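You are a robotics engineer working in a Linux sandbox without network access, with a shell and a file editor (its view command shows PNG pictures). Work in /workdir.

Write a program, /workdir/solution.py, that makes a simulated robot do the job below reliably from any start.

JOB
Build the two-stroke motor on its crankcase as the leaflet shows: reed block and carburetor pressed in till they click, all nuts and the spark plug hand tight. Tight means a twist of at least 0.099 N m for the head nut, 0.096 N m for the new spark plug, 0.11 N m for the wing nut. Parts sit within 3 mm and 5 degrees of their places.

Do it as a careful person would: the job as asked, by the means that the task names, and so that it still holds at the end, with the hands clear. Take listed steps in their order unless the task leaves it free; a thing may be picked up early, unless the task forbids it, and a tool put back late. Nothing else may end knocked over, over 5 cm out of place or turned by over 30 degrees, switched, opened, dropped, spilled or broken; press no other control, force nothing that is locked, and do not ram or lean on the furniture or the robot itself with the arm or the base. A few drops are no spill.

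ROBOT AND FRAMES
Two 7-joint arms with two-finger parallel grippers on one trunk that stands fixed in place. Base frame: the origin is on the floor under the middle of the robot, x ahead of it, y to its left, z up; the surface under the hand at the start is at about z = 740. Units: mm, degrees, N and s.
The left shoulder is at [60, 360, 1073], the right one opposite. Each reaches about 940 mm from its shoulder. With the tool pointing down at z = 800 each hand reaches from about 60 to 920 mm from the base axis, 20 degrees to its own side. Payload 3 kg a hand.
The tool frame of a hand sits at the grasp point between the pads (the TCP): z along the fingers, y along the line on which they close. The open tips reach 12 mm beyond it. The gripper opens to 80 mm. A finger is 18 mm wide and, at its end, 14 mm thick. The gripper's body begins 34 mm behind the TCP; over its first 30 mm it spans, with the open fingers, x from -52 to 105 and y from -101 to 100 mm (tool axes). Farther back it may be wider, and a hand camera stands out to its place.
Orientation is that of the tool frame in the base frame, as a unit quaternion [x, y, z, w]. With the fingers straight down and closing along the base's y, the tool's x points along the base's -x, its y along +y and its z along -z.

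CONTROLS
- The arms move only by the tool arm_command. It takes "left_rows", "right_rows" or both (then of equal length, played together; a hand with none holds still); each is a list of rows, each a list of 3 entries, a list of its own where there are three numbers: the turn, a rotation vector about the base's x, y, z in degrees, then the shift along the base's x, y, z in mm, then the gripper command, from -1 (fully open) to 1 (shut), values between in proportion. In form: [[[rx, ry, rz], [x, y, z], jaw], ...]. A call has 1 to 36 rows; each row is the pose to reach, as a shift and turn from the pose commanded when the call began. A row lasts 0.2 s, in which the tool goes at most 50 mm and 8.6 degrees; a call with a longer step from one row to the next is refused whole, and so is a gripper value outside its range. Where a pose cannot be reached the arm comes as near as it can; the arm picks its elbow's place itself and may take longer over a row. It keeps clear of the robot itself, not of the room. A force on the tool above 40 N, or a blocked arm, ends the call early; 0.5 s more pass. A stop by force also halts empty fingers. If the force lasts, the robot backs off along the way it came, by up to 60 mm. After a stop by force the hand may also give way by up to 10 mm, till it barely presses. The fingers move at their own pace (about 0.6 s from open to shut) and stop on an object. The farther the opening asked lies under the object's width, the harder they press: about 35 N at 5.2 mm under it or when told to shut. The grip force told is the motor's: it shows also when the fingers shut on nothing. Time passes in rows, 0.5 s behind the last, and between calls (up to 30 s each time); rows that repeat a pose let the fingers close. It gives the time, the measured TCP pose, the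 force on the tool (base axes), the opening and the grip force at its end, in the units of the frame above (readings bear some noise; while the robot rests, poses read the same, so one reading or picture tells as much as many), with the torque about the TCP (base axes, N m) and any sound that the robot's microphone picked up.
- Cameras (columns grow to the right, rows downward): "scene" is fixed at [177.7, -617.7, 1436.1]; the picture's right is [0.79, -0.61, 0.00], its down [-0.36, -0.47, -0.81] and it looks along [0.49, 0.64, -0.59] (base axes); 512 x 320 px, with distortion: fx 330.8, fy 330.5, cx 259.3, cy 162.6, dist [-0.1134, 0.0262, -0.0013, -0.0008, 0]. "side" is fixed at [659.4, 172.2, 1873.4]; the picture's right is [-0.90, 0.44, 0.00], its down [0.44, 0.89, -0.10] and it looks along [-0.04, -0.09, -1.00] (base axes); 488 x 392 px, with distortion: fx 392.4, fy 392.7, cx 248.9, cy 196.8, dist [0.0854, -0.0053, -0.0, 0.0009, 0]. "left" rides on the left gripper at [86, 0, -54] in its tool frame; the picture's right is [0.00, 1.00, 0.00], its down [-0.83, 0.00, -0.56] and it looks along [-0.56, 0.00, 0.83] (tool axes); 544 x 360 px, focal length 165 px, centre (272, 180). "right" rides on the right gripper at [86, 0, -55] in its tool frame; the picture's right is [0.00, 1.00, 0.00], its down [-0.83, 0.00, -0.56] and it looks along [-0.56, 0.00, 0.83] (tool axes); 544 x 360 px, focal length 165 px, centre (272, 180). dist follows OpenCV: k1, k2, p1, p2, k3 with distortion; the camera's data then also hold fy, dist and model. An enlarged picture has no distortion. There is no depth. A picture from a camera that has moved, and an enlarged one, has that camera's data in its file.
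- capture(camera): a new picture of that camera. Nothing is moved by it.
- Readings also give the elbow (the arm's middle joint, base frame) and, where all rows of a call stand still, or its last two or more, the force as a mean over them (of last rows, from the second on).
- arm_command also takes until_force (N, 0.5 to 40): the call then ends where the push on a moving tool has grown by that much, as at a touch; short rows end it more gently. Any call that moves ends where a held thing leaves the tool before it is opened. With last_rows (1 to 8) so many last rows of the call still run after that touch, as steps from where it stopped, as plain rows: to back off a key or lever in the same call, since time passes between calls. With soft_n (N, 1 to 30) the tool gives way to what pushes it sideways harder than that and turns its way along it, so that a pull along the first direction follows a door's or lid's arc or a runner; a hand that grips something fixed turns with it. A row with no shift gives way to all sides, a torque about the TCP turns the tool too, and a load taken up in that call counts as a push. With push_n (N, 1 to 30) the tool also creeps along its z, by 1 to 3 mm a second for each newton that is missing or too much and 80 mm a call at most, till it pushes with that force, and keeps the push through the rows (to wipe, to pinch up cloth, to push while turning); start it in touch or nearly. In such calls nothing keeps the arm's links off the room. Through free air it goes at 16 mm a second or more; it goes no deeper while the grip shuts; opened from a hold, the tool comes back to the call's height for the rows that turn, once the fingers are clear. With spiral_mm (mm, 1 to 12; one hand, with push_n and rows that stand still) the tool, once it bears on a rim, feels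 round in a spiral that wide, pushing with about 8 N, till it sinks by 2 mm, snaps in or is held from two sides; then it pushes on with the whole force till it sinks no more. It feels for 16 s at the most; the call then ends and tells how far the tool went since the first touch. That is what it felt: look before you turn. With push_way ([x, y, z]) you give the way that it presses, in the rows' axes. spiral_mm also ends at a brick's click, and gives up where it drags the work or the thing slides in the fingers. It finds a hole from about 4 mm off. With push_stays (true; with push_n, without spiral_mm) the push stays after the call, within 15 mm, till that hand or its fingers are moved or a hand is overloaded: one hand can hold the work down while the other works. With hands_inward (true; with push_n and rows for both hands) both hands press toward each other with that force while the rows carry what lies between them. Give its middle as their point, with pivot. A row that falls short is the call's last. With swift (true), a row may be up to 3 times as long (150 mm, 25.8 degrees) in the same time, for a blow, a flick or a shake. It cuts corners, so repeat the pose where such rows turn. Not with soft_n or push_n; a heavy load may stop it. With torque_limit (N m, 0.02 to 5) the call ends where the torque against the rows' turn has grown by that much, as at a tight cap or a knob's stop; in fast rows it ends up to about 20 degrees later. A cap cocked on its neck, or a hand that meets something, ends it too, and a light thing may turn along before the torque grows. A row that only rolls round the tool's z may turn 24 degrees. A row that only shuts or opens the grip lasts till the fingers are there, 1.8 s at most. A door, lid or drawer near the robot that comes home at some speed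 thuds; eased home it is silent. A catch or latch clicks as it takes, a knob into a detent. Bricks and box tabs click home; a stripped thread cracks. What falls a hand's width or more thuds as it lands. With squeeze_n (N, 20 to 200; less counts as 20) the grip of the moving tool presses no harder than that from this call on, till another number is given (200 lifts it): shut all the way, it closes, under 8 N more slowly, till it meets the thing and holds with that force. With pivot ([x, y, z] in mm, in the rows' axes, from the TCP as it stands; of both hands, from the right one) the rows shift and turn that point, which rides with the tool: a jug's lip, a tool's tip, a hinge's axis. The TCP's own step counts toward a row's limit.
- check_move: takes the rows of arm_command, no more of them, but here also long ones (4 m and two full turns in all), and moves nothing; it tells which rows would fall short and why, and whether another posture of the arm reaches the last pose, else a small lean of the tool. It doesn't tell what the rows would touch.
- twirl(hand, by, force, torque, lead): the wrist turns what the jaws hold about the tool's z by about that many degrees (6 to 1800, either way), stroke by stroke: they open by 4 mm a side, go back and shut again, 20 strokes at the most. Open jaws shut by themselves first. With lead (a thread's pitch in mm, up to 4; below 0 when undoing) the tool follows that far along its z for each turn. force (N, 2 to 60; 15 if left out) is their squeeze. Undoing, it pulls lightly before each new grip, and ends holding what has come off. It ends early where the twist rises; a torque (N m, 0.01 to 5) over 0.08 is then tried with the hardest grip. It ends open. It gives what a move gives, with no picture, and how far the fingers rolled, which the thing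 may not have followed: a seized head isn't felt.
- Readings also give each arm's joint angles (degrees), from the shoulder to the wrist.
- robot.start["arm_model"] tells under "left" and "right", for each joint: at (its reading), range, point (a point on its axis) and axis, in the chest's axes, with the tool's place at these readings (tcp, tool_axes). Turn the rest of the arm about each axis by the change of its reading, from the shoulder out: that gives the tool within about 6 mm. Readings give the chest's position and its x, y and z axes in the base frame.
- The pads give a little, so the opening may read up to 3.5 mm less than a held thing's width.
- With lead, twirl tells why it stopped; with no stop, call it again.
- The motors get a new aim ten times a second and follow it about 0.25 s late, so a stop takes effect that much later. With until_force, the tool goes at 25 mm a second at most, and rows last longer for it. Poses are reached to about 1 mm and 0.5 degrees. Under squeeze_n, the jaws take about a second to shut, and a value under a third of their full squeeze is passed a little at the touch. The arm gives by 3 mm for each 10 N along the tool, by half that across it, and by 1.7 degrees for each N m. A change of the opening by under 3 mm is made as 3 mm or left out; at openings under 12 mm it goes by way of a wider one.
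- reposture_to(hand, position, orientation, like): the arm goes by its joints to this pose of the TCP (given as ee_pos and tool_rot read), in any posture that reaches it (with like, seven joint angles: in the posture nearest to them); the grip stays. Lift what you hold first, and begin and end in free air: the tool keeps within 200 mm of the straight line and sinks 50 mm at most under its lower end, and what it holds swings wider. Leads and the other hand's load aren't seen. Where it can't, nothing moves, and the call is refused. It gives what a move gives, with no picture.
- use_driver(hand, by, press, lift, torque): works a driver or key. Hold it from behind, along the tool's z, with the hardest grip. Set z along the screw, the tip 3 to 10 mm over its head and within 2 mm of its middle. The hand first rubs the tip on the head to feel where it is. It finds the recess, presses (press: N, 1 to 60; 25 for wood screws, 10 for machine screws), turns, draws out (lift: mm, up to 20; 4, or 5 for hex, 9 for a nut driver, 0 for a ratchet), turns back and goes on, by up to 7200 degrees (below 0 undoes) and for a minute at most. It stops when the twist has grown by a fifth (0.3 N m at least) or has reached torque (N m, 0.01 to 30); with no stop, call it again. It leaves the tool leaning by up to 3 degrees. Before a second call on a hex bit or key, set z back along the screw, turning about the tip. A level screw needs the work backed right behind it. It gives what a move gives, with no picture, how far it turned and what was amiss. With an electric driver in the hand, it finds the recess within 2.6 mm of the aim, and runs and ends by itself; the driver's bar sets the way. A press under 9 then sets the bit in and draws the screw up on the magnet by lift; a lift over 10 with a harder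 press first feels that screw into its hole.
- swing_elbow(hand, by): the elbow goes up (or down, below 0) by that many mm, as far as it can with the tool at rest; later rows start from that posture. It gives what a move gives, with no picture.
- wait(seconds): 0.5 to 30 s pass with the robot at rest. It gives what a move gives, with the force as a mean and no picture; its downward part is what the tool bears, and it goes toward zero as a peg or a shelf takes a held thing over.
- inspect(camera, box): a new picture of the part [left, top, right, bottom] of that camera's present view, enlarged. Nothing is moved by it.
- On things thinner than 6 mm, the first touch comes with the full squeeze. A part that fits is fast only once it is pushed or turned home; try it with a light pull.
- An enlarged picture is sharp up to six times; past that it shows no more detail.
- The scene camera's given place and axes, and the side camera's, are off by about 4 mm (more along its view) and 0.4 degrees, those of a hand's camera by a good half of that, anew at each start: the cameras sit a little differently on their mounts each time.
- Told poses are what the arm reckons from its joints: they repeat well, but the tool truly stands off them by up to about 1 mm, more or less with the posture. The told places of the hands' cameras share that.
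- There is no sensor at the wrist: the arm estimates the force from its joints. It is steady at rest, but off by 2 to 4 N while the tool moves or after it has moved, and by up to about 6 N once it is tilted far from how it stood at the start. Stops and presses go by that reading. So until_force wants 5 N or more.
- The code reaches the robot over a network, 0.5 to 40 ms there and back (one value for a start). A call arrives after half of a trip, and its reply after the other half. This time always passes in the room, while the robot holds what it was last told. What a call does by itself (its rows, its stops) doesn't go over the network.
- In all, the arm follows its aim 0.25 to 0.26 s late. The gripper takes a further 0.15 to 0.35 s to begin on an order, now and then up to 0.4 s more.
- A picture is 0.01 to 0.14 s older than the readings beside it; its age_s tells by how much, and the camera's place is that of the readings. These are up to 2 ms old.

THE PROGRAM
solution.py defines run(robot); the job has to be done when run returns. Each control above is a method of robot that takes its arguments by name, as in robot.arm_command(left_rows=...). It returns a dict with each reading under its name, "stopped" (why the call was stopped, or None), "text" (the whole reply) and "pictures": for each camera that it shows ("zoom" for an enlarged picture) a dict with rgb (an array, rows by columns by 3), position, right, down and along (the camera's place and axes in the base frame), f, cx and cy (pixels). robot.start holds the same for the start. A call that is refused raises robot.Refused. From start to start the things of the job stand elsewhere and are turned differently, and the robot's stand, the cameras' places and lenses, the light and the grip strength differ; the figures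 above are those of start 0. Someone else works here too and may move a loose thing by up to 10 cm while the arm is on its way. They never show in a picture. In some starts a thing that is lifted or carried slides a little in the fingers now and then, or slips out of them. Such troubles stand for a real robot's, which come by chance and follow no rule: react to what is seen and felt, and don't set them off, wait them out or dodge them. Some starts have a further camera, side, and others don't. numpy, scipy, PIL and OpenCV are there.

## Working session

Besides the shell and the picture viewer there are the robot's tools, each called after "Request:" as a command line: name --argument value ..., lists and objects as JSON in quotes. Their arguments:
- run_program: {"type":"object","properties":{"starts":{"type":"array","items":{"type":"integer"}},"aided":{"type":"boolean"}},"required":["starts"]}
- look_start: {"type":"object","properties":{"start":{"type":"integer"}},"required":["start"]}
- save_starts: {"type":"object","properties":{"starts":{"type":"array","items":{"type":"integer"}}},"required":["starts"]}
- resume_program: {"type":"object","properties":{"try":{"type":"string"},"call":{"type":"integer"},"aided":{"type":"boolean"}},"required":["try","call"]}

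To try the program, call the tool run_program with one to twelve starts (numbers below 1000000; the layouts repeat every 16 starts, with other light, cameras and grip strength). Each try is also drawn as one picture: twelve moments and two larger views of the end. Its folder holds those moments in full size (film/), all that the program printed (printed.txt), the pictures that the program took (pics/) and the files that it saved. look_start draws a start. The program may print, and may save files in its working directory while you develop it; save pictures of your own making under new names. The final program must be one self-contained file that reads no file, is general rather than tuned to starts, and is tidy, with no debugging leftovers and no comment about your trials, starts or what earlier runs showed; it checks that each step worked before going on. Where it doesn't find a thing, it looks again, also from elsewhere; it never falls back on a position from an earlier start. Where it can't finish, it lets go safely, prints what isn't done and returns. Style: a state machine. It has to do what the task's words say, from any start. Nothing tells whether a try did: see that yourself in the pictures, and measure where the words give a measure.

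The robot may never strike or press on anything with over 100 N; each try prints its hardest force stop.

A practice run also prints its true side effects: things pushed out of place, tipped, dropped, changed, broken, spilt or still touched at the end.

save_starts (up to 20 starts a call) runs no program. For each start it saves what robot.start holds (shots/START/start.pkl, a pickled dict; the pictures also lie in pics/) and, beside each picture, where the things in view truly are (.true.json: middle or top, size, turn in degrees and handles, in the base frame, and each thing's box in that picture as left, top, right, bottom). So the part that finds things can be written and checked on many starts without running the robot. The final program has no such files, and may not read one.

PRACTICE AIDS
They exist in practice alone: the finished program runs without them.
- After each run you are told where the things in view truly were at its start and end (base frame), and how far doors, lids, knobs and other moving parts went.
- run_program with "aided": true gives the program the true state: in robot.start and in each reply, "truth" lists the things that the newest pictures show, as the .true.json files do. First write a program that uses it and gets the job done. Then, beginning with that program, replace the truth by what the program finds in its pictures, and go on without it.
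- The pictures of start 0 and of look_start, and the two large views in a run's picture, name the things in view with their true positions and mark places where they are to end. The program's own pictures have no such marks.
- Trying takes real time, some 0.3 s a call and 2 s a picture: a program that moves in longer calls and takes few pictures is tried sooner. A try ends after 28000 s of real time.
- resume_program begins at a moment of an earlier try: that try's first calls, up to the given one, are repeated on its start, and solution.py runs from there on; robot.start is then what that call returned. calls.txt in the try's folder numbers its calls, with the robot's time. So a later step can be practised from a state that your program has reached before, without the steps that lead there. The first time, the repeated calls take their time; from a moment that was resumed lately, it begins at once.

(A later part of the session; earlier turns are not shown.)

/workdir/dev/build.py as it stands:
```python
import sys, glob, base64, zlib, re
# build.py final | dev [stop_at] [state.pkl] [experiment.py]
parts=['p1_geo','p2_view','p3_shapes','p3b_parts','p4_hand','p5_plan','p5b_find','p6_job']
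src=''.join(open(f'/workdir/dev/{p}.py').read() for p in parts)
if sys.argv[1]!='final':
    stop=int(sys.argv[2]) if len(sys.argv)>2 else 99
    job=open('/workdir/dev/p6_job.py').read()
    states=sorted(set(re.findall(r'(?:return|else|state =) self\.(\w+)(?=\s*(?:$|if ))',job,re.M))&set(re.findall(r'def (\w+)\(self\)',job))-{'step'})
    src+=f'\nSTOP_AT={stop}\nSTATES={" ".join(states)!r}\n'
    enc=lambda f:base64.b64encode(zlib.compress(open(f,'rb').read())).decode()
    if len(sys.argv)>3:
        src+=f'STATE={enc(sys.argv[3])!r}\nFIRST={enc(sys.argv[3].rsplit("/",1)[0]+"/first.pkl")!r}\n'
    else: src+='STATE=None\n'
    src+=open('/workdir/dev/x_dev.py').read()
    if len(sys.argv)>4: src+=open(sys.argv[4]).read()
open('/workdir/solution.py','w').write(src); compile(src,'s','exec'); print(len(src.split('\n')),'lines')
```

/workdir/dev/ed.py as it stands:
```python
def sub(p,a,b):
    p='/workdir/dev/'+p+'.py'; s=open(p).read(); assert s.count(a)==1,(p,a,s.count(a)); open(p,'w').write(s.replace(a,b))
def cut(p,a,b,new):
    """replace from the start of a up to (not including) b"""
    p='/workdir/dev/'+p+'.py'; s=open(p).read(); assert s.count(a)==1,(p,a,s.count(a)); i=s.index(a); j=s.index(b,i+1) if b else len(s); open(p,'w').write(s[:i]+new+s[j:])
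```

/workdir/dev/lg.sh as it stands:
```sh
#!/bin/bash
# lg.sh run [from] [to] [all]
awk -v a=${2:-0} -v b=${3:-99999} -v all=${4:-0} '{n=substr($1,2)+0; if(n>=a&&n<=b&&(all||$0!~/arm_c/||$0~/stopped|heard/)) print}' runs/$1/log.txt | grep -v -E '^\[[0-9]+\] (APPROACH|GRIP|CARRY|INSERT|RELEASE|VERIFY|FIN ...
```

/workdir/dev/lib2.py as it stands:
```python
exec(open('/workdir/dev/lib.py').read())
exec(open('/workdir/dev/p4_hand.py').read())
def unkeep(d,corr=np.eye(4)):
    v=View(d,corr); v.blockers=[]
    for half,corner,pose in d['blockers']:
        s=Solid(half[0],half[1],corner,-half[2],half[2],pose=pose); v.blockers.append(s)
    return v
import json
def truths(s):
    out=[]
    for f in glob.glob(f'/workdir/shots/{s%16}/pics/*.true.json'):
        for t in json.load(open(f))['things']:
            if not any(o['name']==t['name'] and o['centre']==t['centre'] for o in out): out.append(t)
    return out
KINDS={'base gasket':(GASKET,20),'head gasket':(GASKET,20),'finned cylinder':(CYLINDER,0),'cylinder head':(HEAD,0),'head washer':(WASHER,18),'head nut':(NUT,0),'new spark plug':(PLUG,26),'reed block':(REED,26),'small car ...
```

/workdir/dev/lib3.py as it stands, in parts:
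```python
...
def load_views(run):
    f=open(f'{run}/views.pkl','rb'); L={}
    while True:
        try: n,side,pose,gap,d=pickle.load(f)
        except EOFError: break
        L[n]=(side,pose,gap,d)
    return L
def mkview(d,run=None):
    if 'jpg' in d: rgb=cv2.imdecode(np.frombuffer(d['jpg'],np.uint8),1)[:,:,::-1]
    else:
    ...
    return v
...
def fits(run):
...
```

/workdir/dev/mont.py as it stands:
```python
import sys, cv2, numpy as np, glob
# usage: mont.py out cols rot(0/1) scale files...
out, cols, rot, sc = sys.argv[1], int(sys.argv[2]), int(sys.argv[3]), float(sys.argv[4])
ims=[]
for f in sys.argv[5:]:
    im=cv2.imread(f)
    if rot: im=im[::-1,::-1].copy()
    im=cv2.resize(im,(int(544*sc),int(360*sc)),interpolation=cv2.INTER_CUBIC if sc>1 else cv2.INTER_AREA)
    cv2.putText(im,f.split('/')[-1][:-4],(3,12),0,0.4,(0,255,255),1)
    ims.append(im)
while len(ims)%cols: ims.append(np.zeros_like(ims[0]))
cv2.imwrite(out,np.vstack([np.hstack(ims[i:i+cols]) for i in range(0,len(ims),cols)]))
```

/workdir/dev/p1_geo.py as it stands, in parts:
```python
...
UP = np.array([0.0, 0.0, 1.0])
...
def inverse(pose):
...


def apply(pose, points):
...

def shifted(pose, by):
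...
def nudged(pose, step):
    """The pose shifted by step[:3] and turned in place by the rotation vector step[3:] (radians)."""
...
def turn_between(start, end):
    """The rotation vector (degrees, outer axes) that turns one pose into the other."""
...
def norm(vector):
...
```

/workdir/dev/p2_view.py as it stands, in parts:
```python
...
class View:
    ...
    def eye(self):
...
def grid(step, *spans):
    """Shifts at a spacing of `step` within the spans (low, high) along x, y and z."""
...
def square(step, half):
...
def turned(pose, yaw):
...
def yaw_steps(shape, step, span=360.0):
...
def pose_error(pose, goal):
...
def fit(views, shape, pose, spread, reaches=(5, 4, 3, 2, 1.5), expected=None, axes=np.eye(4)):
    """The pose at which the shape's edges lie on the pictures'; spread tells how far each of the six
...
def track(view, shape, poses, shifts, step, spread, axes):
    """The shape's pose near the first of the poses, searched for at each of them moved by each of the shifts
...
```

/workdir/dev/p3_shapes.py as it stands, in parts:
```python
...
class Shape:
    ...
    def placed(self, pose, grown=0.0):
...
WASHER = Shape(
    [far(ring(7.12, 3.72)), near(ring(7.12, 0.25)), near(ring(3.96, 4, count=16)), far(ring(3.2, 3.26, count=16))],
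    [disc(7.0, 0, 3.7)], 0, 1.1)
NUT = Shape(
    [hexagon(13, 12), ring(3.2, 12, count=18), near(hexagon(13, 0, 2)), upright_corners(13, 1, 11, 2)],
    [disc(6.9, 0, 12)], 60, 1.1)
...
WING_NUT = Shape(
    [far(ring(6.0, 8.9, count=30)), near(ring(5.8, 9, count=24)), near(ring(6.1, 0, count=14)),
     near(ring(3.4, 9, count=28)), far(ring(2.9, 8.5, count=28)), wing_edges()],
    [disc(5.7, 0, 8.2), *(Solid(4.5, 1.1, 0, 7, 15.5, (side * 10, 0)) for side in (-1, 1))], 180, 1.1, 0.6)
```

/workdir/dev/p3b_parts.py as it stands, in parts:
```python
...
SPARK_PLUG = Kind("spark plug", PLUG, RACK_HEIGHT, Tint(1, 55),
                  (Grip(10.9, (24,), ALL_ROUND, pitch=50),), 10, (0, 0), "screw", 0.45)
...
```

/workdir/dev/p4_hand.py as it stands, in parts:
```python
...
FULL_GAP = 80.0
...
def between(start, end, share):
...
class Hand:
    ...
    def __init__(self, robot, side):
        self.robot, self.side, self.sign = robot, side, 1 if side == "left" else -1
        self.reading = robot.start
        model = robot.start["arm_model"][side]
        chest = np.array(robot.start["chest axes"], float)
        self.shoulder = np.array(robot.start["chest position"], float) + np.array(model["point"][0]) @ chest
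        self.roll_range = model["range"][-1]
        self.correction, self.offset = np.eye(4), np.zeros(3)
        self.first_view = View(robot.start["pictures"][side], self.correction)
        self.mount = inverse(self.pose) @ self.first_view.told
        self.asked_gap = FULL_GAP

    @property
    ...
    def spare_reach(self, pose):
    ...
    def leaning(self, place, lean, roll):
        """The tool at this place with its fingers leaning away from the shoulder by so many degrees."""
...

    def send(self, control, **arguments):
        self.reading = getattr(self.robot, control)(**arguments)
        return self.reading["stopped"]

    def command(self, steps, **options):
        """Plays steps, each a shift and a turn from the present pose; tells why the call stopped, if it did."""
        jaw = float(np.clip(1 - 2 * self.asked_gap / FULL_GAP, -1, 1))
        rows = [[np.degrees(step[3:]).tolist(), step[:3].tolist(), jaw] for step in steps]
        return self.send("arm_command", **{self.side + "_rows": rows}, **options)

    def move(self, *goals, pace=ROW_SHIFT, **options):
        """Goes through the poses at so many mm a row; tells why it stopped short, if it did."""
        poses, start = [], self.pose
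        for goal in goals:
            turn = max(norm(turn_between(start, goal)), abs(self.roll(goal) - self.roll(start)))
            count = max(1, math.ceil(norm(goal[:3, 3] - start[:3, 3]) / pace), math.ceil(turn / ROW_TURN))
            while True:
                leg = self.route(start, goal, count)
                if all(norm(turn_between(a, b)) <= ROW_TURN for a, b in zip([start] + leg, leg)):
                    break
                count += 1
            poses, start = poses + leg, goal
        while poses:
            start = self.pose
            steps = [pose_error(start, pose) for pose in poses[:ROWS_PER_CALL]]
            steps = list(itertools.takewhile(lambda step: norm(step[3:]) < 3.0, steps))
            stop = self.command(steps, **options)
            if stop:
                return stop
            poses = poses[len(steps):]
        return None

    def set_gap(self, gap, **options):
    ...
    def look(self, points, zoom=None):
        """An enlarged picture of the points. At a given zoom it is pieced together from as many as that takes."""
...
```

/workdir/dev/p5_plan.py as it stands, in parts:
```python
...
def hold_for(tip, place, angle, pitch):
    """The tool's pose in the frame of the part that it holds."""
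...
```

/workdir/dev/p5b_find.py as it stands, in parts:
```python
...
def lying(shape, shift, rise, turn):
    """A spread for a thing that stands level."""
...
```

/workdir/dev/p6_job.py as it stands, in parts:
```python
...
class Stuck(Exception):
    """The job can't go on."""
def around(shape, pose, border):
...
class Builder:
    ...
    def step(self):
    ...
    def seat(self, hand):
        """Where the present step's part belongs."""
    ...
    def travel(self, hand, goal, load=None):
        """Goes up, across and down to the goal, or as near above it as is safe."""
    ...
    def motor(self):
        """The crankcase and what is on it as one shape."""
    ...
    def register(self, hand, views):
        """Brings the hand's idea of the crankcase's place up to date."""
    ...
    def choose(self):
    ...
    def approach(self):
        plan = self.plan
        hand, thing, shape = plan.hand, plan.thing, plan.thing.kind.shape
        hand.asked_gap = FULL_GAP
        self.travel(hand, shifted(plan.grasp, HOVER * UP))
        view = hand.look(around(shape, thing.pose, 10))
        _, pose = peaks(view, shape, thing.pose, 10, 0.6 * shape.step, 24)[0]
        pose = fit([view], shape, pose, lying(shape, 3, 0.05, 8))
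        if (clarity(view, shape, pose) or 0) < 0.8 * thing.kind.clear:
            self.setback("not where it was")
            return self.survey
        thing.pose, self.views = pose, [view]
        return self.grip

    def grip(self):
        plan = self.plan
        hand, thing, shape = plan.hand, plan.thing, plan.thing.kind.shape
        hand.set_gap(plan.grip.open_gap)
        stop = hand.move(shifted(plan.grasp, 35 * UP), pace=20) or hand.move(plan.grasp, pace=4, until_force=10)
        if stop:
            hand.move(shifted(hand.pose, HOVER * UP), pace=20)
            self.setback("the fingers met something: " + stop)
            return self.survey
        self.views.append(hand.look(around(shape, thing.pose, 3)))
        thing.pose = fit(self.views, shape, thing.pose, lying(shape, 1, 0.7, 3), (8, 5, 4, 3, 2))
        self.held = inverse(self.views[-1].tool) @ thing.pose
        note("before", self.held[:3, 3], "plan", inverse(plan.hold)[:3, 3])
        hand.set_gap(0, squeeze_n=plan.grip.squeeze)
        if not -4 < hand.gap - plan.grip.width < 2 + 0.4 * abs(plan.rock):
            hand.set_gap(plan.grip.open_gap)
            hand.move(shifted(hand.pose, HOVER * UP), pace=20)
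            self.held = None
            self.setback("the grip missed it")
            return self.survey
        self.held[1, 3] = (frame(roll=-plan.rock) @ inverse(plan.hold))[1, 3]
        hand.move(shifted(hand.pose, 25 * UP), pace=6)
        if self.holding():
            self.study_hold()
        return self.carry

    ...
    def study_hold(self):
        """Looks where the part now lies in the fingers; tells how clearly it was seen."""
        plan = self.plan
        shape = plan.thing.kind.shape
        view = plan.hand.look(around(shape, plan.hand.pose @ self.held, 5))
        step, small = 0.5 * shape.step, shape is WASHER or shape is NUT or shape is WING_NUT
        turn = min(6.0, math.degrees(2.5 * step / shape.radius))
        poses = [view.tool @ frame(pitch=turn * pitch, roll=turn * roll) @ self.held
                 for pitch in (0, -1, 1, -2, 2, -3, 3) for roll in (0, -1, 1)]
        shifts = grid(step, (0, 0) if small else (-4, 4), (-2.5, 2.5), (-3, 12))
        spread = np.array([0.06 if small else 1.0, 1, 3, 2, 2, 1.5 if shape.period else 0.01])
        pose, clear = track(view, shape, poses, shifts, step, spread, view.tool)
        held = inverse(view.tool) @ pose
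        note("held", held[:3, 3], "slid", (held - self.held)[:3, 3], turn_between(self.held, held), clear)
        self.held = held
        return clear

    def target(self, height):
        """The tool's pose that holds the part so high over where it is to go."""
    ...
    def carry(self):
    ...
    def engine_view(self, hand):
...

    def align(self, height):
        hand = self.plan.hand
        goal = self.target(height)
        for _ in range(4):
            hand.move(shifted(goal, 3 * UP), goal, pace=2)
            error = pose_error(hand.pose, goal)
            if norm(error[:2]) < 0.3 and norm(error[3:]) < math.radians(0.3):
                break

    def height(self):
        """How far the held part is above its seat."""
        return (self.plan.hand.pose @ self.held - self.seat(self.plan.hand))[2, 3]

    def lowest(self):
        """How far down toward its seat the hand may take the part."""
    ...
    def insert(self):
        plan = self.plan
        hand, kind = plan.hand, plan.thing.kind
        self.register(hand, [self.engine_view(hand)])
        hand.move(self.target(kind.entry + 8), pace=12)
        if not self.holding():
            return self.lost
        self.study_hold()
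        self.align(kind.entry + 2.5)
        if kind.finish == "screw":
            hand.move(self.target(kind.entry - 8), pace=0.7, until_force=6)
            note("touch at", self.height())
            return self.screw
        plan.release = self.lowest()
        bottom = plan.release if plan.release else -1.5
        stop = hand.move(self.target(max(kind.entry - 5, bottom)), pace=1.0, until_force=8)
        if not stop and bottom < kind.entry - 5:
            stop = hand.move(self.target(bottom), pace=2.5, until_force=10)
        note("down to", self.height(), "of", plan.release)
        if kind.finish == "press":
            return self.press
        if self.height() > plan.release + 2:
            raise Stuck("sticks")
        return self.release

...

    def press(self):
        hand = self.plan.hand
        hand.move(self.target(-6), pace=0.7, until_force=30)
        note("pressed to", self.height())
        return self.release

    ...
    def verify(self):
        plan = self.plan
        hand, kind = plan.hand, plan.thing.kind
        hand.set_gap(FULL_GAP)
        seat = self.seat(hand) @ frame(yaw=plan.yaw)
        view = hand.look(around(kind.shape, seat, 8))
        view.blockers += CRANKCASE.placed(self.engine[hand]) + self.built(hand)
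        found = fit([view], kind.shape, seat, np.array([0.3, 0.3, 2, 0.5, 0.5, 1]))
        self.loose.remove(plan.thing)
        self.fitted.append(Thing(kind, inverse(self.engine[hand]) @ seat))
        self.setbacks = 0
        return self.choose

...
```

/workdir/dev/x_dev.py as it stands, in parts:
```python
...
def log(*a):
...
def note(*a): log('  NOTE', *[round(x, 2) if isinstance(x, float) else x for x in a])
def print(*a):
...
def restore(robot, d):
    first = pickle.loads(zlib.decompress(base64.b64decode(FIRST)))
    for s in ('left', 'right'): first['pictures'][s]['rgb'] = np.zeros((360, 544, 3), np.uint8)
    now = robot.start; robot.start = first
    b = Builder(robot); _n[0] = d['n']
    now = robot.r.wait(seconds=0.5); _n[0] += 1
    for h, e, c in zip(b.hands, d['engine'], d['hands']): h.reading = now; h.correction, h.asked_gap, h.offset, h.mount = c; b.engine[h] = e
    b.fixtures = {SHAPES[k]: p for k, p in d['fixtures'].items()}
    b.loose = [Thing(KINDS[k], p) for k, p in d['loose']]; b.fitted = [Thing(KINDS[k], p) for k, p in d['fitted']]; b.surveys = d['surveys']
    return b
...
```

```bash
cd /workdir; r=runs/012_start7; python dev/mont.py pics/m.png 3 1 1 $r/f05[789]*.jpg $r/f06[12]*.jpg runs/012_start0/f058*.jpg runs/012_start0/f06[123]*.jpg; grep -E "fit.* (grip|register|verify)" $r/log.txt | sed -E 's/ +/ /g' | cut -c1-130 | tail -16
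```

```text
[140] fit 28 verify HEAD (735.43,80.48,874.19) y-90.0 t0.3 moved [0.23 0.4 0.52 0.09 0.17 0.08] [0.54]
[146] fit 30 grip WASHER (616.60,257.42,755.44) y0.0 t0.0 moved [ 0.19 -0.63 -1.11 -0. -0. 0. ] [0.7, 0.53]
[152] fit 33 register ? (735.43,80.36,818.72) y-90.1 t0.1 moved [ 0.24 0.21 0.05 -0.01 0. 0.04] [0.51]
[165] fit 35 verify WASHER (755.38,53.17,897.47) y44.9 t0.1 moved [-0.05 -0.07 -0.22 0.01 0.1 0. ] [0.68]
[171] fit 37 grip WASHER (605.00,307.30,756.70) y0.0 t0.0 moved [ 0.72 0.26 0.14 -0. -0. -0. ] [0.42, 0.57]
[177] fit 40 register ? (735.36,80.13,818.75) y-90.1 t0.1 moved [-0.07 -0.23 0.02 0. 0. -0.02] [0.59]
[186] fit 42 verify WASHER (715.57,107.62,897.61) y59.9 t0.1 moved [ 0.15 0.56 -0.17 -0.09 0.1 0. ] [0.65]
[192] fit 44 grip WASHER (594.12,354.97,755.69) y-0.0 t0.0 moved [ 0.05 -0.58 -0.93 -0. 0. -0. ] [0.7, 0.54]
[198] fit 47 register ? (735.39,80.32,818.77) y-90.1 t0.1 moved [ 0.03 0.2 0.03 -0. 0. 0.02] [0.5]
[211] fit 49 verify WASHER (755.37,107.55,897.60) y89.9 t0.1 moved [-0.07 0.34 -0.19 -0.07 0.08 0. ] [0.76]
[217] fit 51 grip WASHER (581.43,405.16,757.19) y0.0 t0.0 moved [-0.01 0.33 0.55 0. 0. 0. ] [0.72, 0.66]
[223] fit 54 register ? (735.30,80.54,818.80) y-90.1 t0.1 moved [-0.09 0.22 0.03 -0. -0. -0.01] [0.63]
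[235] fit 56 verify WASHER (715.35,52.70,898.33) y89.9 t0.1 moved [ 0.06 -0.78 0.56 0.07 -0.07 -0. ] [0.7]
[241] fit 58 grip NUT (622.32,-163.31,737.64) y-33.5 t0.0 moved [ 0.25 -0.9 -1.69 -0. -0. -1.03] [0.67, 0.57]
[247] fit 61 register ? (735.28,80.41,818.83) y-90.1 t0.1 moved [-0.02 -0.14 0.03 -0. 0. -0.03] [0.65]
[260] fit 63 verify NUT (755.17,53.10,901.57) y0.3 t0.2 moved [-0.09 -0.18 -0.22 0.17 0.05 0.39] [0.08]
```

View /workdir/pics/m.png

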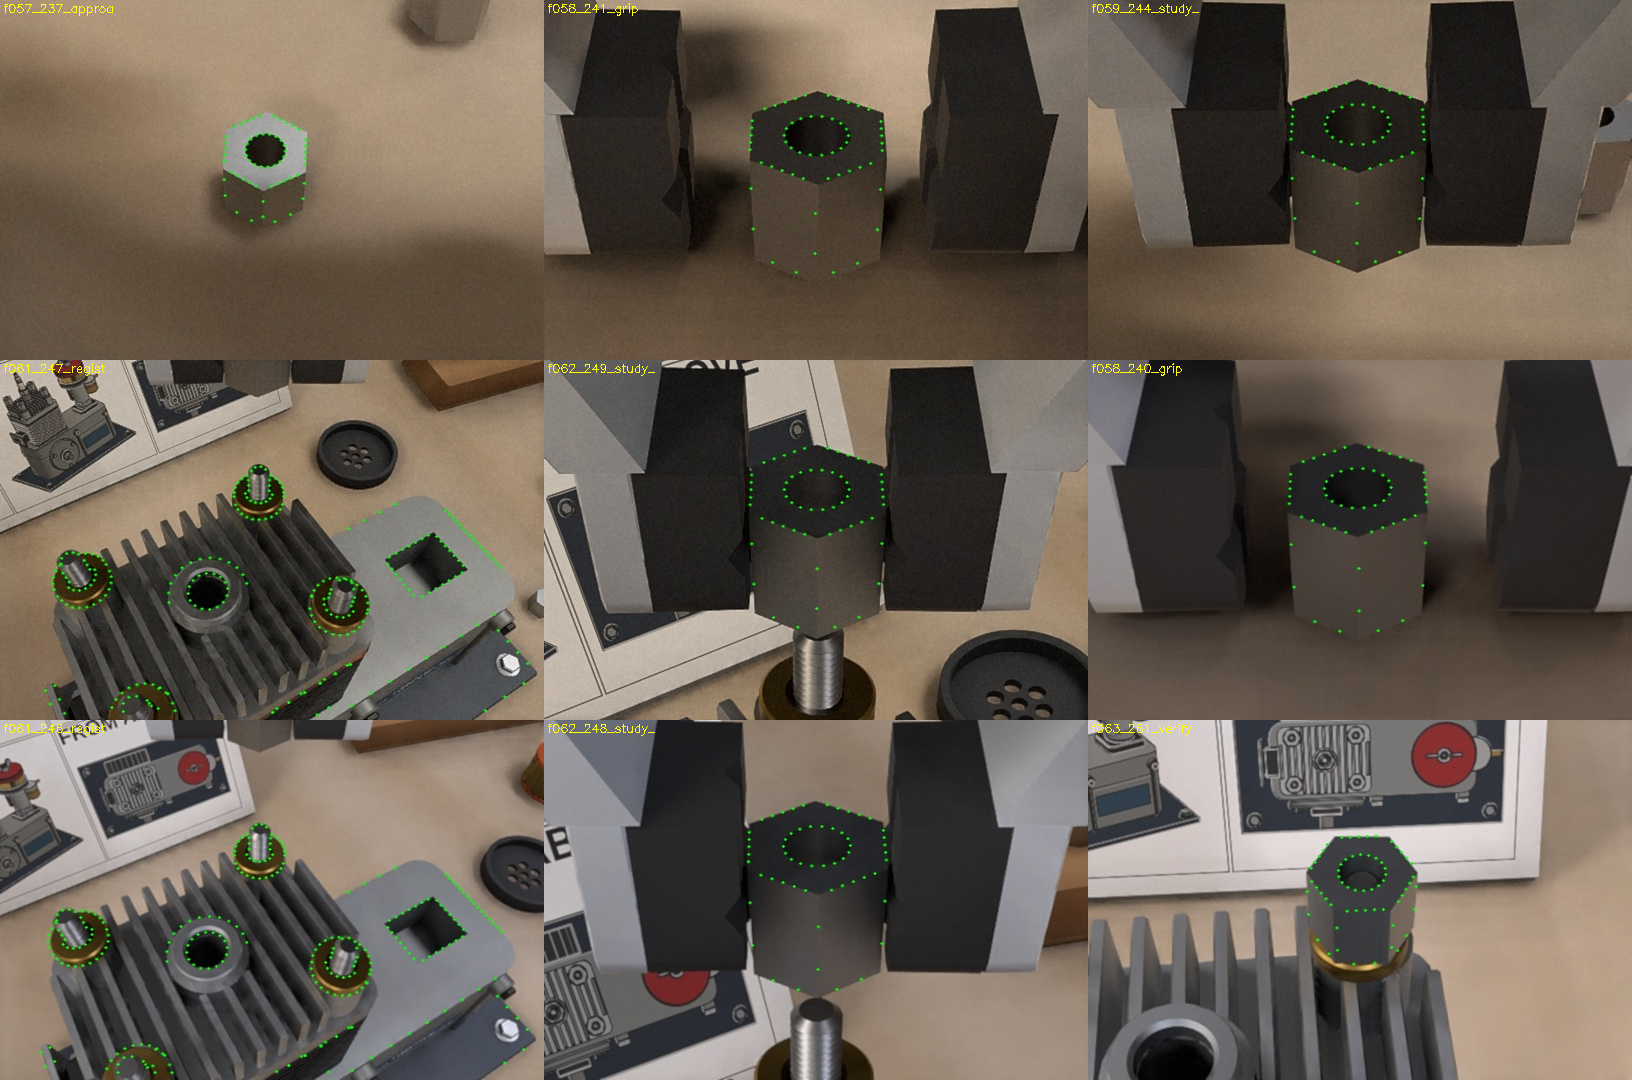

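```bash
cd /workdir; ls runs/012_start7/state_*; cat > dev/e1.py <<'E'

def EXPERIMENT(self):
    self.choose(); self.approach(); self.grip(); self.carry()
    h = self.plan.hand
    self.register(h, [self.engine_view(h)])
    p0 = h.pose
    for d in [(0.3,0.3,0)]*6 + [(-0.3,-0.3,0)]*10:
        h.command([np.r_[d, 0, 0, 0]]); log('step', d, (h.pose - p0)[:3, 3])
    rng = np.random.default_rng(1)
    for k in range(5):
        h.move(shifted(self.target(40), np.r_[rng.uniform(-8, 8, 2), 0]), pace=10)
        errs = []
        for z in (19, 16, 14, 12.5, 11.5, 10.5):
            h.move(self.target(z), pace=8); e = pose_error(h.pose, self.target(z)); errs.append(np.r_[e[:3], np.degrees(norm(e[3:]))])
        log('stage', np.array(errs).T.round(1).tolist())
    for off in ((1.8, 0), (0, -2.2)):
        h.move(self.target(20), pace=8)
        for z in (16, 13, 11): h.move(shifted(self.target(z), (*off, 0)), pace=8)
        h.move(shifted(self.target(2), (*off, 0)), pace=0.7, until_force=6); note('touch', self.height())
        h.command([np.zeros(6)] * 2, push_n=10, spiral_mm=4); note('spiral', self.height(), (h.pose - self.target(0))[:3, 3], h.reading['text'][-300:])
        self.study_hold()
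    return None
E
python dev/build.py dev 19 $(ls runs/012_start7/state_23*) dev/e1.py
```

```text
runs/012_start7/state_115.pkl
runs/012_start7/state_140.pkl
runs/012_start7/state_165.pkl
runs/012_start7/state_186.pkl
runs/012_start7/state_211.pkl
runs/012_start7/state_235.pkl
runs/012_start7/state_260.pkl
runs/012_start7/state_43.pkl
runs/012_start7/state_65.pkl
runs/012_start7/state_90.pkl
1508 lines
```

Request:
resume_program --try "012_start7" --call 235 --aided true

```text
start 7: the program ran to its end; ended at 440 s after 78 calls; force stops 0; side effects: ts nut0 is still touched; picture: runs/013_start7/film.png
truly, at the start (base frame, mm): base gasket middle [655.0, 407.0, 761.0], turned -77.0 degrees; finned cylinder middle [816.0, 241.0, 766.0], turned -103.0 degrees; head gasket middle [682.0, 290.0, 761.0], turned -77.0 degrees; cylinder head middle [844.0, 400.0, 754.0], turned -117.0 degrees; head washer middle [582.0, 405.0, 760.0], turned -77.0 degrees; head washer middle [593.0, 357.0, 760.0], turned -77.0 degrees; head washer middle [604.0, 308.0, 760.0], turned -77.0 degrees; head washer middle [616.0, 259.0, 760.0], turned -77.0 degrees; filter dish middle [849.0, -83.0, 745.0], turned -81.0 degrees; pleated filter middle [740.0, -201.0, 754.0], turned -73.0 degrees; filter cover middle [743.0, -376.0, 745.0], turned -80.0 degrees; head nut middle [621.0, -161.0, 746.0], turned -63.0 degrees; head nut middle [610.0, -213.0, 746.0], turned -86.0 degrees; head nut middle [701.0, -109.0, 746.0], turned -49.0 degrees; head nut middle [652.0, -283.0, 746.0], turned -65.0 degrees; new spark plug middle [879.0, -197.0, 789.0], turned -100.0 degrees
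truly, at the end (base frame, mm): base gasket middle [735.0, 80.0, 821.0], turned -90.0 degrees; finned cylinder middle [735.0, 88.0, 848.0], turned -90.0 degrees; head gasket middle [735.0, 80.0, 874.0], turned -90.0 degrees; cylinder head middle [735.0, 80.0, 889.0], turned 91.0 degrees; head washer middle [715.0, 53.0, 901.0], turned 13.0 degrees; head washer middle [755.0, 107.0, 901.0], turned 13.0 degrees; head washer middle [715.0, 107.0, 901.0], turned -41.0 degrees; head washer middle [755.0, 53.0, 901.0], turned -31.0 degrees; filter dish middle [849.0, -83.0, 745.0], turned -81.0 degrees; pleated filter middle [740.0, -201.0, 754.0], turned -73.0 degrees; filter cover middle [743.0, -376.0, 745.0], turned -80.0 degrees; head nut middle [755.0, 53.0, 915.0], turned -29.0 degrees; head nut middle [610.0, -213.0, 746.0], turned -86.0 degrees; head nut middle [701.0, -109.0, 746.0], turned -49.0 degrees; head nut middle [652.0, -283.0, 746.0], turned -65.0 degrees; new spark plug middle [879.0, -197.0, 789.0], turned -100.0 degrees
```

```bash
cd /workdir; W=520 dev/lg.sh 013_start7 | grep -v -E "fit |stopped in" | sed -E 's/left_[a-z_ ]*: [^a-z]*//g; s/right_[a-z_ ]*: [^a-z]*//g'; dev/lg.sh 013_start7 0 999 1 | grep spiral_mm
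```

```text
[236] CHOOSE head nut 8
[236] plan left 0 (620.86,-161.23,739.32) y-29.7 t0.0 hold (0.00,0.00,14.00) y-30.0 t0.0 rock 0.0 yaw 90 rel 0.0 spot False
[242] NOTE before [-1.32 -0.38 15.25] plan [0. 0. 14.]
[245] NOTE held [-1.3 0.11 15.67] slid [0.02 0.11 0.42] [0.11 -0.68 -0.38] 0.62
[247] NOTE held [-1.29 0.12 15.66] slid [0.02 0.01 -0.01] [0.04 0.02 -0.27] 0.6
[249] step (0.3, 0.3, 0) [-0.2 -0.2 -0.2]
[250] step (0.3, 0.3, 0) [0.8 0.1 -0.3]
[251] step (0.3, 0.3, 0) [0.7 0.2 -0.2]
[252] step (0.3, 0.3, 0) [1.7 1.3 -0.2]
[253] step (0.3, 0.3, 0) [1.7 1.2 -0.3]
[254] step (0.3, 0.3, 0) [1.7 1.2 -0.2]
[255] step (-0.3, -0.3, 0) [1.7 1.2 -0.2]
[256] step (-0.3, -0.3, 0) [1.7 1.2 -0.2]
[257] step (-0.3, -0.3, 0) [0.7 0. -0.3]
[258] step (-0.3, -0.3, 0) [0.7 0. -0.2]
[259] step (-0.3, -0.3, 0) [0.7 0. -0.2]
[260] step (-0.3, -0.3, 0) [-0.1 -0.1 -0.3]
[261] step (-0.3, -0.3, 0) [-0.1 -0.2 -0.4]
[262] step (-0.3, -0.3, 0) [-0.1 -0.3 -0.3]
[263] step (-0.3, -0.3, 0) [-0.9 -1.4 -0.5]
[264] step (-0.3, -0.3, 0) [-1. -1.5 -0.4]
[271] stage [[0.3, -0.0, 0.1, -0.0, -0.3, 0.1], [0.2, 0.4, -0.4, -0.4, 0.6, -0.5], [1.1, 0.1, -0.1, 0.1, -0.1, -0.6], [0.3, 0.3, 0.4, 0.4, 0.6, 0.4]]
[278] stage [[-0.4, 0.7, -0.2, 0.2, -0.3, -0.0], [0.1, -0.5, 0.5, -0.6, 0.3, -0.3], [-0.8, 0.1, 0.3, -0.2, -0.4, 0.6], [0.4, 0.4, 0.3, 0.6, 0.4, 0.3]]
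[285] stage [[0.3, -0.0, -0.2, -0.4, 0.3, 0.3], [-0.5, 0.3, -0.1, -0.2, 0.4, -0.4], [-0.3, -0.2, 0.4, -0.3, 0.4, 0.2], [0.5, 0.4, 0.4, 0.4, 0.5, 0.4]]
[292] stage [[-0.1, 0.1, -0.0, 0.1, 0.3, 0.2], [0.8, -0.3, 0.4, 0.5, -0.5, 0.4], [0.7, -0.5, 0.5, 0.1, -0.2, 0.0], [0.3, 0.6, 0.3, 0.3, 0.5, 0.4]]
[299] stage [[-0.5, 0.6, -0.7, -0.5, 0.5, 0.2], [-0.3, 0.3, -0.0, 0.1, 0.1, -0.3], [-0.5, 0.5, -0.9, 0.1, 0.4, 0.2], [0.4, 0.5, 0.5, 0.4, 0.6, 0.3]]
[304] NOTE touch 5.47
[305] NOTE spiral 5.47 [1.81 -0.91 5.47] 0]
the left tool went since the first touch: [0.0, 0.0, 0.0]
chest position: [-0.2, -0.2, 1073.0]
chest axes: [[1.0, 0.0, 0.0001], [0.0, 1.0, 0.0001], [-0.0001, -0.0001, 1.0]]
[306] NOTE held [-1.27 0.14 15.74] slid [0.01 0.02 0.08] [-0.05 -0.67 -0.4 ] 0.6
[311] NOTE touch 9.68
[312] NOTE spiral 5.68 [1.53 -0.61 5.68] [190.0, -140.0]
the left tool went since the first touch: [1.5, 1.9, -3.8]
chest position: [-0.1, -0.1, 1073.0]
chest axes: [[1.0, 0.0, 0.0], [0.0, 1.0, 0.0], [0.0, 0.0, 1.0]]
[313] NOTE held [-1.26 0.12 15.82] slid [0.02 -0.02 0.08] [0.08 -0.25 -0.06] 0.62
[313] END 66
[305] arm_c l 2 {'push_n': 10, 'spiral_mm': 4} [755.8, 52.7, 922.9] F [-3.4, 1.3, 3.0] M [-0.1, -0.18, 0.03] gap 14.1 35.3 t 426.9 the left tool went since the first touch: [0.0, 0.0, 0.0] stopped in row 2 (left hand): it sank and
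[312] arm_c l 2 {'push_n': 10, 'spiral_mm': 4} [755.7, 52.9, 923.2] F [-2.8, -0.9, 2.3] M [0.03, -0.35, 0.09] gap 14.1 35.0 t 439.5 the left tool went since the first touch: [1.5, 1.9, -3.8] stopped in row 2 (left hand): it sank a
```

```bash
cd /workdir; dev/lg.sh 013_start7 304 305 1 | head -0; grep -E "^\[(304|305)\].*arm_c" runs/013_start7/log.txt | cut -c150-600; cat > dev/t15.py <<'E'
exec(open('/workdir/dev/lib3.py').read())
SH={k:v for k,v in globals().items() if isinstance(v,Shape)}
for run in sys.argv[2:]:
    L=load_views(run); print(run); last=None; row=[]
    for n,who,sh,p in fits(run):
        if sh not in sys.argv[1].split(',') or who not in('grip','study_hold'): continue
        side,tool,gap,d=L[n]; v=mkview(d); S=SH[sh]
        f=fit([v],S,p,np.array([3,3,3,.3,.3,1 if S.period else .01]) if who=='grip' else np.array([3,3,3,2,2,1 if S.period else .01]),(4,3,2,2))
        if who=='grip':
            if row: print(*row)
            row=[sh[:4],(inverse(tool)@p)[[0,2],3].round(1),'|']
        h=(inverse(tool)@f); row.append(f'({h[0,3]:.2f} {h[2,3]:.2f})')
    print(*row)
E
python dev/t15.py WASHER,NUT runs/012* runs/013*
```

```text
nd): the force on the tool changed by as much as was asked; the commanded pose now lies on the row's line, as far along as the tool got
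went since the first touch: [0.0, 0.0, 0.0] stopped in row 2 (left hand): it sank and bears again, or is held from two sides; the commanded pose is now the measured one
runs/012_start0
WASH [-0.3  6.6] | (1.08 5.84) (-0.48 6.74) (-0.78 6.89) (-0.85 6.94)
WASH [-0.1  6. ] | (0.24 5.68) (-0.56 6.17) (-1.10 6.52) (-0.58 6.17)
WASH [-0.2  6.6] | (0.09 6.38) (-0.62 6.77) (-1.61 7.38) (-1.11 7.06)
WASH [0.9 6.4] | (1.30 6.09) (0.61 6.10) (-0.08 6.53) (0.37 6.23)
NUT [-0.2 14.6] | (0.55 14.09) (0.51 13.79) (0.63 13.71) (0.59 13.73)
runs/012_start4
WASH [0.5 5.6] | (0.48 5.66) (-0.21 5.93) (-0.15 5.85) (-0.05 5.79)
WASH [0.4 5.4] | (0.66 5.17) (0.50 4.94) (0.21 5.10) (0.39 5.00)
WASH [-0.8  6. ] | (-0.20 5.57) (-0.58 5.63) (-0.84 5.77) (-0.92 5.82)
WASH [0.5 4.6] | (0.14 4.83) (0.32 4.84) (-0.18 5.15) (-0.06 5.06)
NUT [-0.1 13.7] | (0.64 13.23) (1.02 13.19) (1.02 13.17) (1.02 13.17)
runs/012_start7
WASH [-1.3  7. ] | (0.61 5.62) (-0.56 5.86) (-1.10 6.20) (-0.71 5.92)
WASH [0.2 6. ] | (1.08 5.39) (0.60 5.33) (-0.35 5.96) (-0.09 6.04)
WASH [-0.5  6.7] | (1.15 5.62) (0.62 5.63) (-0.35 6.25) (-0.39 6.28)
WASH [-0.   5.5] | (-0.31 5.71) (-0.41 5.88) (-0.86 6.15) (-0.37 5.80)
NUT [-0.5 15.9] | (2.00 14.27) (1.68 13.92) (1.79 13.85) (1.83 13.79)
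runs/012_start9
WASH [0.4 6.2] | (0.55 6.05) (0.24 6.13) (0.13 6.13) (0.25 6.08)
WASH [0.9 5.7] | (1.22 5.52) (0.82 5.82) (0.49 6.02) (0.68 5.89)
WASH [0.3 6.1] | (1.30 5.43) (0.83 5.42) (0.15 5.83) (0.30 5.74)
WASH [0.1 6.1] | (1.08 5.40) (0.57 5.59) (0.04 5.91) (0.55 5.57)
NUT [ 0.8 13.1] | (1.55 12.63) (1.56 12.53) (1.51 12.55) (1.58 12.49)
runs/013_start7
NUT [-1.3 15.2] | (0.69 13.96) (0.74 14.42) (0.77 14.41) (0.79 14.50) (0.78 14.59)
```

```bash
cd /workdir; cat > /tmp/e.py <<'E'
exec(open('/workdir/dev/ed.py').read())
sub('p4_hand','''        self.asked_gap = FULL_GAP
''','''        self.asked_gap, self.aim = FULL_GAP, self.pose
''')
cut('p4_hand','    def send(self','    def move(self','''    def send(self, control, **arguments):
        self.reading = getattr(self.robot, control)(**arguments)
        self.aim = self.pose
        return self.reading["stopped"]

    def command(self, steps, **options):
        """Plays steps, each a shift and a turn from the present aim; tells why the call stopped, if it did."""
        jaw = float(np.clip(1 - 2 * self.asked_gap / FULL_GAP, -1, 1))
        rows = [[np.degrees(step[3:]).tolist(), step[:3].tolist(), jaw] for step in steps]
        aim = nudged(self.aim, steps[-1])
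        stop = self.send("arm_command", **{self.side + "_rows": rows}, **options)
        if not stop and norm((aim - self.pose)[:3, 3]) < 2.5 and norm(turn_between(aim, self.pose)) < 1.5:
            self.aim = between(aim, self.pose, 0.25)
        return stop

''')
sub('p4_hand','poses, start = [], self.pose','poses, start = [], self.aim')
sub('p4_hand','''            start = self.pose
            steps = [pose_error(start, pose) for''','''            steps = [pose_error(self.aim, pose) for''')
sub('x_dev','h.reading = now; ','h.reading = now; h.aim = h.pose; ')
cut('p6_job','        self.views.append(hand.look(around(shape, thing.pose, 3)))','        hand.set_gap(0, squeeze_n','''        for tries_left in (1, 0):
            view = hand.look(around(shape, thing.pose, 4))
            thing.pose, clear = track(view, shape, [thing.pose], square(0.4 * shape.step, 3), 0.4 * shape.step,
                                      lying(shape, 3, 2, 3), np.eye(4))
            off = (plan.grasp - view.tool)[:3, 3] * (1, 1, 0)
            if norm(off) < 0.9 or not tries_left:
                break
            hand.move(shifted(hand.aim, off), until_force=8)
        self.held = inverse(view.tool) @ thing.pose
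        note("before", self.held[:3, 3], "plan", inverse(plan.hold)[:3, 3])
''')
sub('p6_job','thing.pose, self.views = pose, [view]','thing.pose = pose')
sub('p6_job','step, small = 0.5 * shape.step, shape is WASHER or shape is NUT or shape is WING_NUT','step, small = 0.5 * shape.step, shape.radius < 10')
sub('p6_job','[0.06 if small else 1.0, 1, 3','[0.1 if small else 1.0, 1, 3')
cut('p6_job','    def align(self','    def height(self','')
cut('p6_job','        self.align(kind.entry + 2.5)','    def press(self','''        hand.move(self.target(kind.entry + 3), pace=3)
        plan.release = self.lowest()
        bottom = plan.release if plan.release else -2.0
        entered = max(kind.entry - 6, bottom)
        stop = hand.move(self.target(entered), pace=0.8, until_force=6)
        note("first down to", self.height(), stop is not None)
        if stop and self.height() > kind.entry - 1.8:
            hand.command([np.zeros(6)] * 2, push_n=9, spiral_mm=4, push_way=(-UP).tolist())
            note("spiral to", self.height(), (hand.pose - self.target(0))[:2, 3])
            if self.height() > kind.entry - 1.8:
                raise Stuck("sticks")
        if kind.finish == "screw":
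            return self.screw if kind is not SPARK_PLUG else self.regrip
        if self.height() > bottom + 1:
            hand.move(shifted(hand.aim, (bottom - self.height()) * UP), pace=2, until_force=10)
        note("down to", self.height(), "of", plan.release)
        if kind.finish == "press":
            return self.press
        if self.height() > plan.release + 2:
            raise Stuck("sticks")
        return self.release

    def regrip(self):
        plan = self.plan
        hand, kind, height = plan.hand, plan.thing.kind, self.height()
        hand.set_gap(plan.grip.open_gap)
        self.held = None
        hand.move(shifted(hand.aim, 45 * UP), pace=10)
        top = shifted(self.seat(hand), height * UP)
        plan.hand = hand = max(self.hands, key=lambda hand: hand.spare_reach(top @ hold_for(plan.grip.tips[0], 0, 0, 0)))
        hand.asked_gap = plan.grip.open_gap
        plan.hold = hold_for(plan.grip.tips[0], 0, 0, 0)
        goal = hand.leaning((shifted(self.seat(hand), height * UP) @ plan.hold)[:3, 3], 0, 0)
        self.travel(hand, shifted(goal, 55 * UP))
        self.register(hand, [self.engine_view(hand)])
        pose = shifted(self.seat(hand), height * UP)
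        view = hand.look(around(kind.shape, pose, 8))
        view.blockers += self.motor().placed(self.engine[hand])
        pose, clear = track(view, kind.shape, [turned(pose, yaw) for yaw in (0, 15, 30, 45)], square(0.8, 2), 0.8, np.array([0.1, 0.1, 2, 3, 3, 10]), np.eye(4))
        goal = hand.leaning((shifted(self.seat(hand), height * UP) @ plan.hold)[:3, 3], 0, 0)
        hand.move(goal, pace=4, until_force=8)
        self.held = inverse(hand.pose) @ shifted(self.seat(hand), height * UP)
        return self.screw

    def screw(self):
        hand = self.plan.hand
        for _ in range(8):
            stop = hand.send("twirl", hand=hand.side, by=1800, force=15, torque=0.16, lead=1.0)
            note("screwed to", self.height())
            if stop:
                break
        if "torque" not in str(stop):
            raise Stuck(stop)
        return self.release

''')
sub('p6_job','hand.move(self.target(-6), pace=0.7, until_force=30)','hand.move(shifted(hand.aim, -14 * UP), pace=0.7, until_force=30)')
sub('p6_job','''        found = fit([view], kind.shape, seat, np.array([0.3, 0.3, 2, 0.5, 0.5, 1]))
''','''        poses = [turned(seat, yaw) for yaw in (yaw_steps(kind.shape, 0.5) if kind.finish == "screw" else [0])]
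        found, clear = track(view, kind.shape, poses, grid(0.7, (0, 0), (0, 0), (-4, 8)), 0.7, np.array([0.1, 0.1, 3, 0.5, 0.5, 30 if kind.finish == "screw" else 1]), np.eye(4))
        note("verify", (inverse(seat) @ found)[:3, 3], turn_between(seat, found), clear)
''')
E
python /tmp/e.py
cat > dev/e1.py <<'E'

def EXPERIMENT(self):
    self.choose(); self.approach(); self.grip(); self.carry(); self.insert(); self.screw()
    h = self.plan.hand
    def nut():
        h.look(apply(self.seat(h), [(0, 0, 0), (20, 20, 20), (-20, -20, 0)]))
        log('TRUTH', [t for t in h.robot.truth if 'nut' in t['name'] and t['centre'][2] > 850] if isinstance(h.robot.truth, list) else str(h.robot.truth)[:900])
    nut()
    for tq in (0.1, 0.16, 0.2, 0.25, 0.3, 0.4, 0.6):
        h.send("twirl", hand=h.side, by=120, force=15, torque=tq, lead=1.0); nut()
    return None
E
python dev/build.py dev 19 runs/012_start7/state_235.pkl dev/e1.py
```

```text
1529 lines
```

Request:
resume_program --try "012_start7" --call 235 --aided true

```text
start 7: the program ran to its end; ended at 659 s after 37 calls; force stops 0; side effects: none; picture: runs/014_start7/film.png
truly, at the start (base frame, mm): base gasket middle [655.0, 407.0, 761.0], turned -77.0 degrees; finned cylinder middle [816.0, 241.0, 766.0], turned -103.0 degrees; head gasket middle [682.0, 290.0, 761.0], turned -77.0 degrees; cylinder head middle [844.0, 400.0, 754.0], turned -117.0 degrees; head washer middle [582.0, 405.0, 760.0], turned -77.0 degrees; head washer middle [593.0, 357.0, 760.0], turned -77.0 degrees; head washer middle [604.0, 308.0, 760.0], turned -77.0 degrees; head washer middle [616.0, 259.0, 760.0], turned -77.0 degrees; filter dish middle [849.0, -83.0, 745.0], turned -81.0 degrees; pleated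 filter middle [740.0, -201.0, 754.0], turned -73.0 degrees; filter cover middle [743.0, -376.0, 745.0], turned -80.0 degrees; head nut middle [621.0, -161.0, 746.0], turned -63.0 degrees; head nut middle [610.0, -213.0, 746.0], turned -86.0 degrees; head nut middle [701.0, -109.0, 746.0], turned -49.0 degrees; head nut middle [652.0, -283.0, 746.0], turned -65.0 degrees; new spark plug middle [879.0, -197.0, 789.0], turned -100.0 degrees
truly, at the end (base frame, mm): base gasket middle [735.0, 80.0, 821.0], turned -90.0 degrees; finned cylinder middle [735.0, 88.0, 848.0], turned -90.0 degrees; head gasket middle [735.0, 80.0, 874.0], turned -90.0 degrees; cylinder head middle [735.0, 80.0, 889.0], turned 91.0 degrees; head washer middle [715.0, 53.0, 901.0], turned 13.0 degrees; head washer middle [755.0, 107.0, 901.0], turned 13.0 degrees; head washer middle [715.0, 107.0, 901.0], turned -41.0 degrees; head washer middle [755.0, 53.0, 901.0], turned -33.0 degrees; filter dish middle [849.0, -83.0, 745.0], turned -81.0 degrees; pleated filter middle [740.0, -201.0, 754.0], turned -73.0 degrees; filter cover middle [743.0, -376.0, 745.0], turned -80.0 degrees; head nut middle [755.0, 53.0, 909.0], turned -107.0 degrees; head nut middle [610.0, -213.0, 746.0], turned -86.0 degrees; head nut middle [701.0, -109.0, 746.0], turned -49.0 degrees; head nut middle [652.0, -283.0, 746.0], turned -65.0 degrees; new spark plug middle [879.0, -197.0, 789.0], turned -100.0 degrees
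```

```bash
cd /workdir; grep -E "NOTE|TRUTH|twirl|PRINT" runs/014_start7/log.txt | sed -E 's/ +/ /g' | cut -c1-330
```

```text
[244] NOTE before [ 0.37 0.17 13.88] plan [ 0. 0. 14.]
[247] NOTE held [ 0.4 0.16 13.88] slid [0.02 0.16 0.01] [ 0.02 0.14 -0.1 ] 0.71
[249] NOTE held [ 0.43 0.14 13.87] slid [ 0.03 -0.03 -0.01] [0.17 0.04 0.24] 0.63
[252] NOTE held [ 0.45 0.2 13.83] slid [ 0.02 0.06 -0.03] [-0.25 -0.06 -0.16] 0.61
[254] NOTE first down to 6.66 True
[255] twirl l 0 {'by': 1800, 'force': 15, 'torque': 0.16, 'lead': 1.0} [755.0, 53.1, 919.2] F [-2.0, 0.4, 1.5] M [0.06, -0.22, -0.03] gap 24.4 0.1 t 444.2 fingers rolled: 1070.0 strokes: 7
[255] NOTE screwed to 3.56
[256] twirl l 0 {'by': 1800, 'force': 15, 'torque': 0.16, 'lead': 1.0} [754.7, 53.2, 916.6] F [-4.2, 1.1, 4.2] M [-0.06, -0.46, 0.02] gap 23.7 0.0 t 505.0 fingers rolled: 900.0 strokes: 6
[256] NOTE screwed to 0.97
[257] twirl l 0 {'by': 1800, 'force': 15, 'torque': 0.16, 'lead': 1.0} [755.6, 52.9, 916.2] F [-3.2, -0.2, 0.2] M [0.09, -0.29, 0.0] gap 21.6 0.0 t 538.7 fingers rolled: 225.0 strokes: 4 stopped: the twist at the wrist rose to the torque asked for
[257] NOTE screwed to 0.56
[258] TRUTH [{'name': 'head nut', 'centre': [755.0, 53.0, 909.0], 'size': [13.0, 15.0, 12.0], 'yaw': -40.0, 'tilt': 0, 'foot_top_z': [903.0, 915.0]}]
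[259] twirl l 0 {'by': 120, 'force': 15, 'torque': 0.1, 'lead': 1.0} [755.7, 52.9, 916.3] F [-3.8, -0.1, 0.6] M [0.03, -0.36, -0.05] gap 21.6 0.1 t 550.6 fingers rolled: 1.0 strokes: 2 stopped: the twist at the wrist rose to the torque asked for
[260] TRUTH [{'name': 'head nut', 'centre': [755.0, 53.0, 909.0], 'size': [13.0, 15.0, 12.0], 'yaw': -40.0, 'tilt': 0, 'foot_top_z': [903.0, 915.0]}]
[261] twirl l 0 {'by': 120, 'force': 15, 'torque': 0.16, 'lead': 1.0} [755.7, 52.9, 916.4] F [-2.2, -0.6, 0.1] M [0.09, -0.24, -0.06] gap 21.6 0.0 t 562.6 fingers rolled: 2.0 strokes: 2 stopped: the twist at the wrist rose to the torque asked for
[262] TRUTH [{'name': 'head nut', 'centre': [755.0, 53.0, 909.0], 'size': [13.0, 15.0, 12.0], 'yaw': -41.0, 'tilt': 0, 'foot_top_z': [903.0, 915.0]}]
[263] twirl l 0 {'by': 120, 'force': 15, 'torque': 0.2, 'lead': 1.0} [755.2, 53.0, 916.5] F [-4.7, 0.3, 0.4] M [-0.05, -0.51, -0.01] gap 21.4 0.0 t 585.6 fingers rolled: 64.0 strokes: 4 stopped: the twist at the wrist rose to the torque asked for
[264] TRUTH [{'name': 'head nut', 'centre': [755.0, 53.0, 909.0], 'size': [13.0, 15.0, 12.0], 'yaw': -46.0, 'tilt': 0, 'foot_top_z': [903.0, 915.0]}]
[265] twirl l 0 {'by': 120, 'force': 15, 'torque': 0.25, 'lead': 1.0} [754.8, 53.1, 916.2] F [-3.0, -0.4, 0.0] M [0.1, -0.4, -0.09] gap 21.8 0.1 t 606.5 fingers rolled: 120.0 strokes: 4
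[266] TRUTH [{'name': 'head nut', 'centre': [755.0, 53.0, 909.0], 'size': [13.0, 15.0, 12.0], 'yaw': -47.0, 'tilt': 0, 'foot_top_z': [903.0, 915.0]}]
[267] twirl l 0 {'by': 120, 'force': 15, 'torque': 0.3, 'lead': 1.0} [755.5, 53.1, 915.7] F [-2.7, 0.2, 1.6] M [0.01, -0.37, -0.06] gap 21.6 0.1 t 624.8 fingers rolled: 120.0 strokes: 2
[268] TRUTH [{'name': 'head nut', 'centre': [755.0, 53.0, 909.0], 'size': [13.0, 15.0, 12.0], 'yaw': -46.0, 'tilt': 0, 'foot_top_z': [903.0, 915.0]}]
[269] twirl l 0 {'by': 120, 'force': 15, 'torque': 0.4, 'lead': 1.0} [754.5, 53.4, 915.8] F [-3.4, 2.0, 2.3] M [-0.11, -0.44, -0.04] gap 21.8 0.0 t 642.5 fingers rolled: 120.0 strokes: 2
[270] TRUTH [{'name': 'head nut', 'centre': [755.0, 53.0, 909.0], 'size': [13.0, 15.0, 12.0], 'yaw': -102.0, 'tilt': 0, 'foot_top_z': [903.0, 915.0]}]
[271] twirl l 0 {'by': 120, 'force': 15, 'torque': 0.6, 'lead': 1.0} [752.9, 51.8, 915.5] F [-1.8, -0.9, 1.5] M [0.15, -0.16, -0.09] gap 21.8 0.0 t 659.3 fingers rolled: 120.0 strokes: 2
[272] TRUTH [{'name': 'head nut', 'centre': [755.0, 53.0, 909.0], 'size': [13.0, 15.0, 12.0], 'yaw': -107.0, 'tilt': 0, 'foot_top_z': [903.0, 915.0]}]
```

```bash
cd /workdir; sed -i 's/hold_for(plan.grip.tips\[0\], 0, 0, 0)/hold_for(14, 0, 0, 0)/g; s/        hand.asked_gap = plan.grip.open_gap/        hand.asked_gap = 28/' dev/p6_job.py; python dev/build.py dev 19
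```

```text
1517 lines
```

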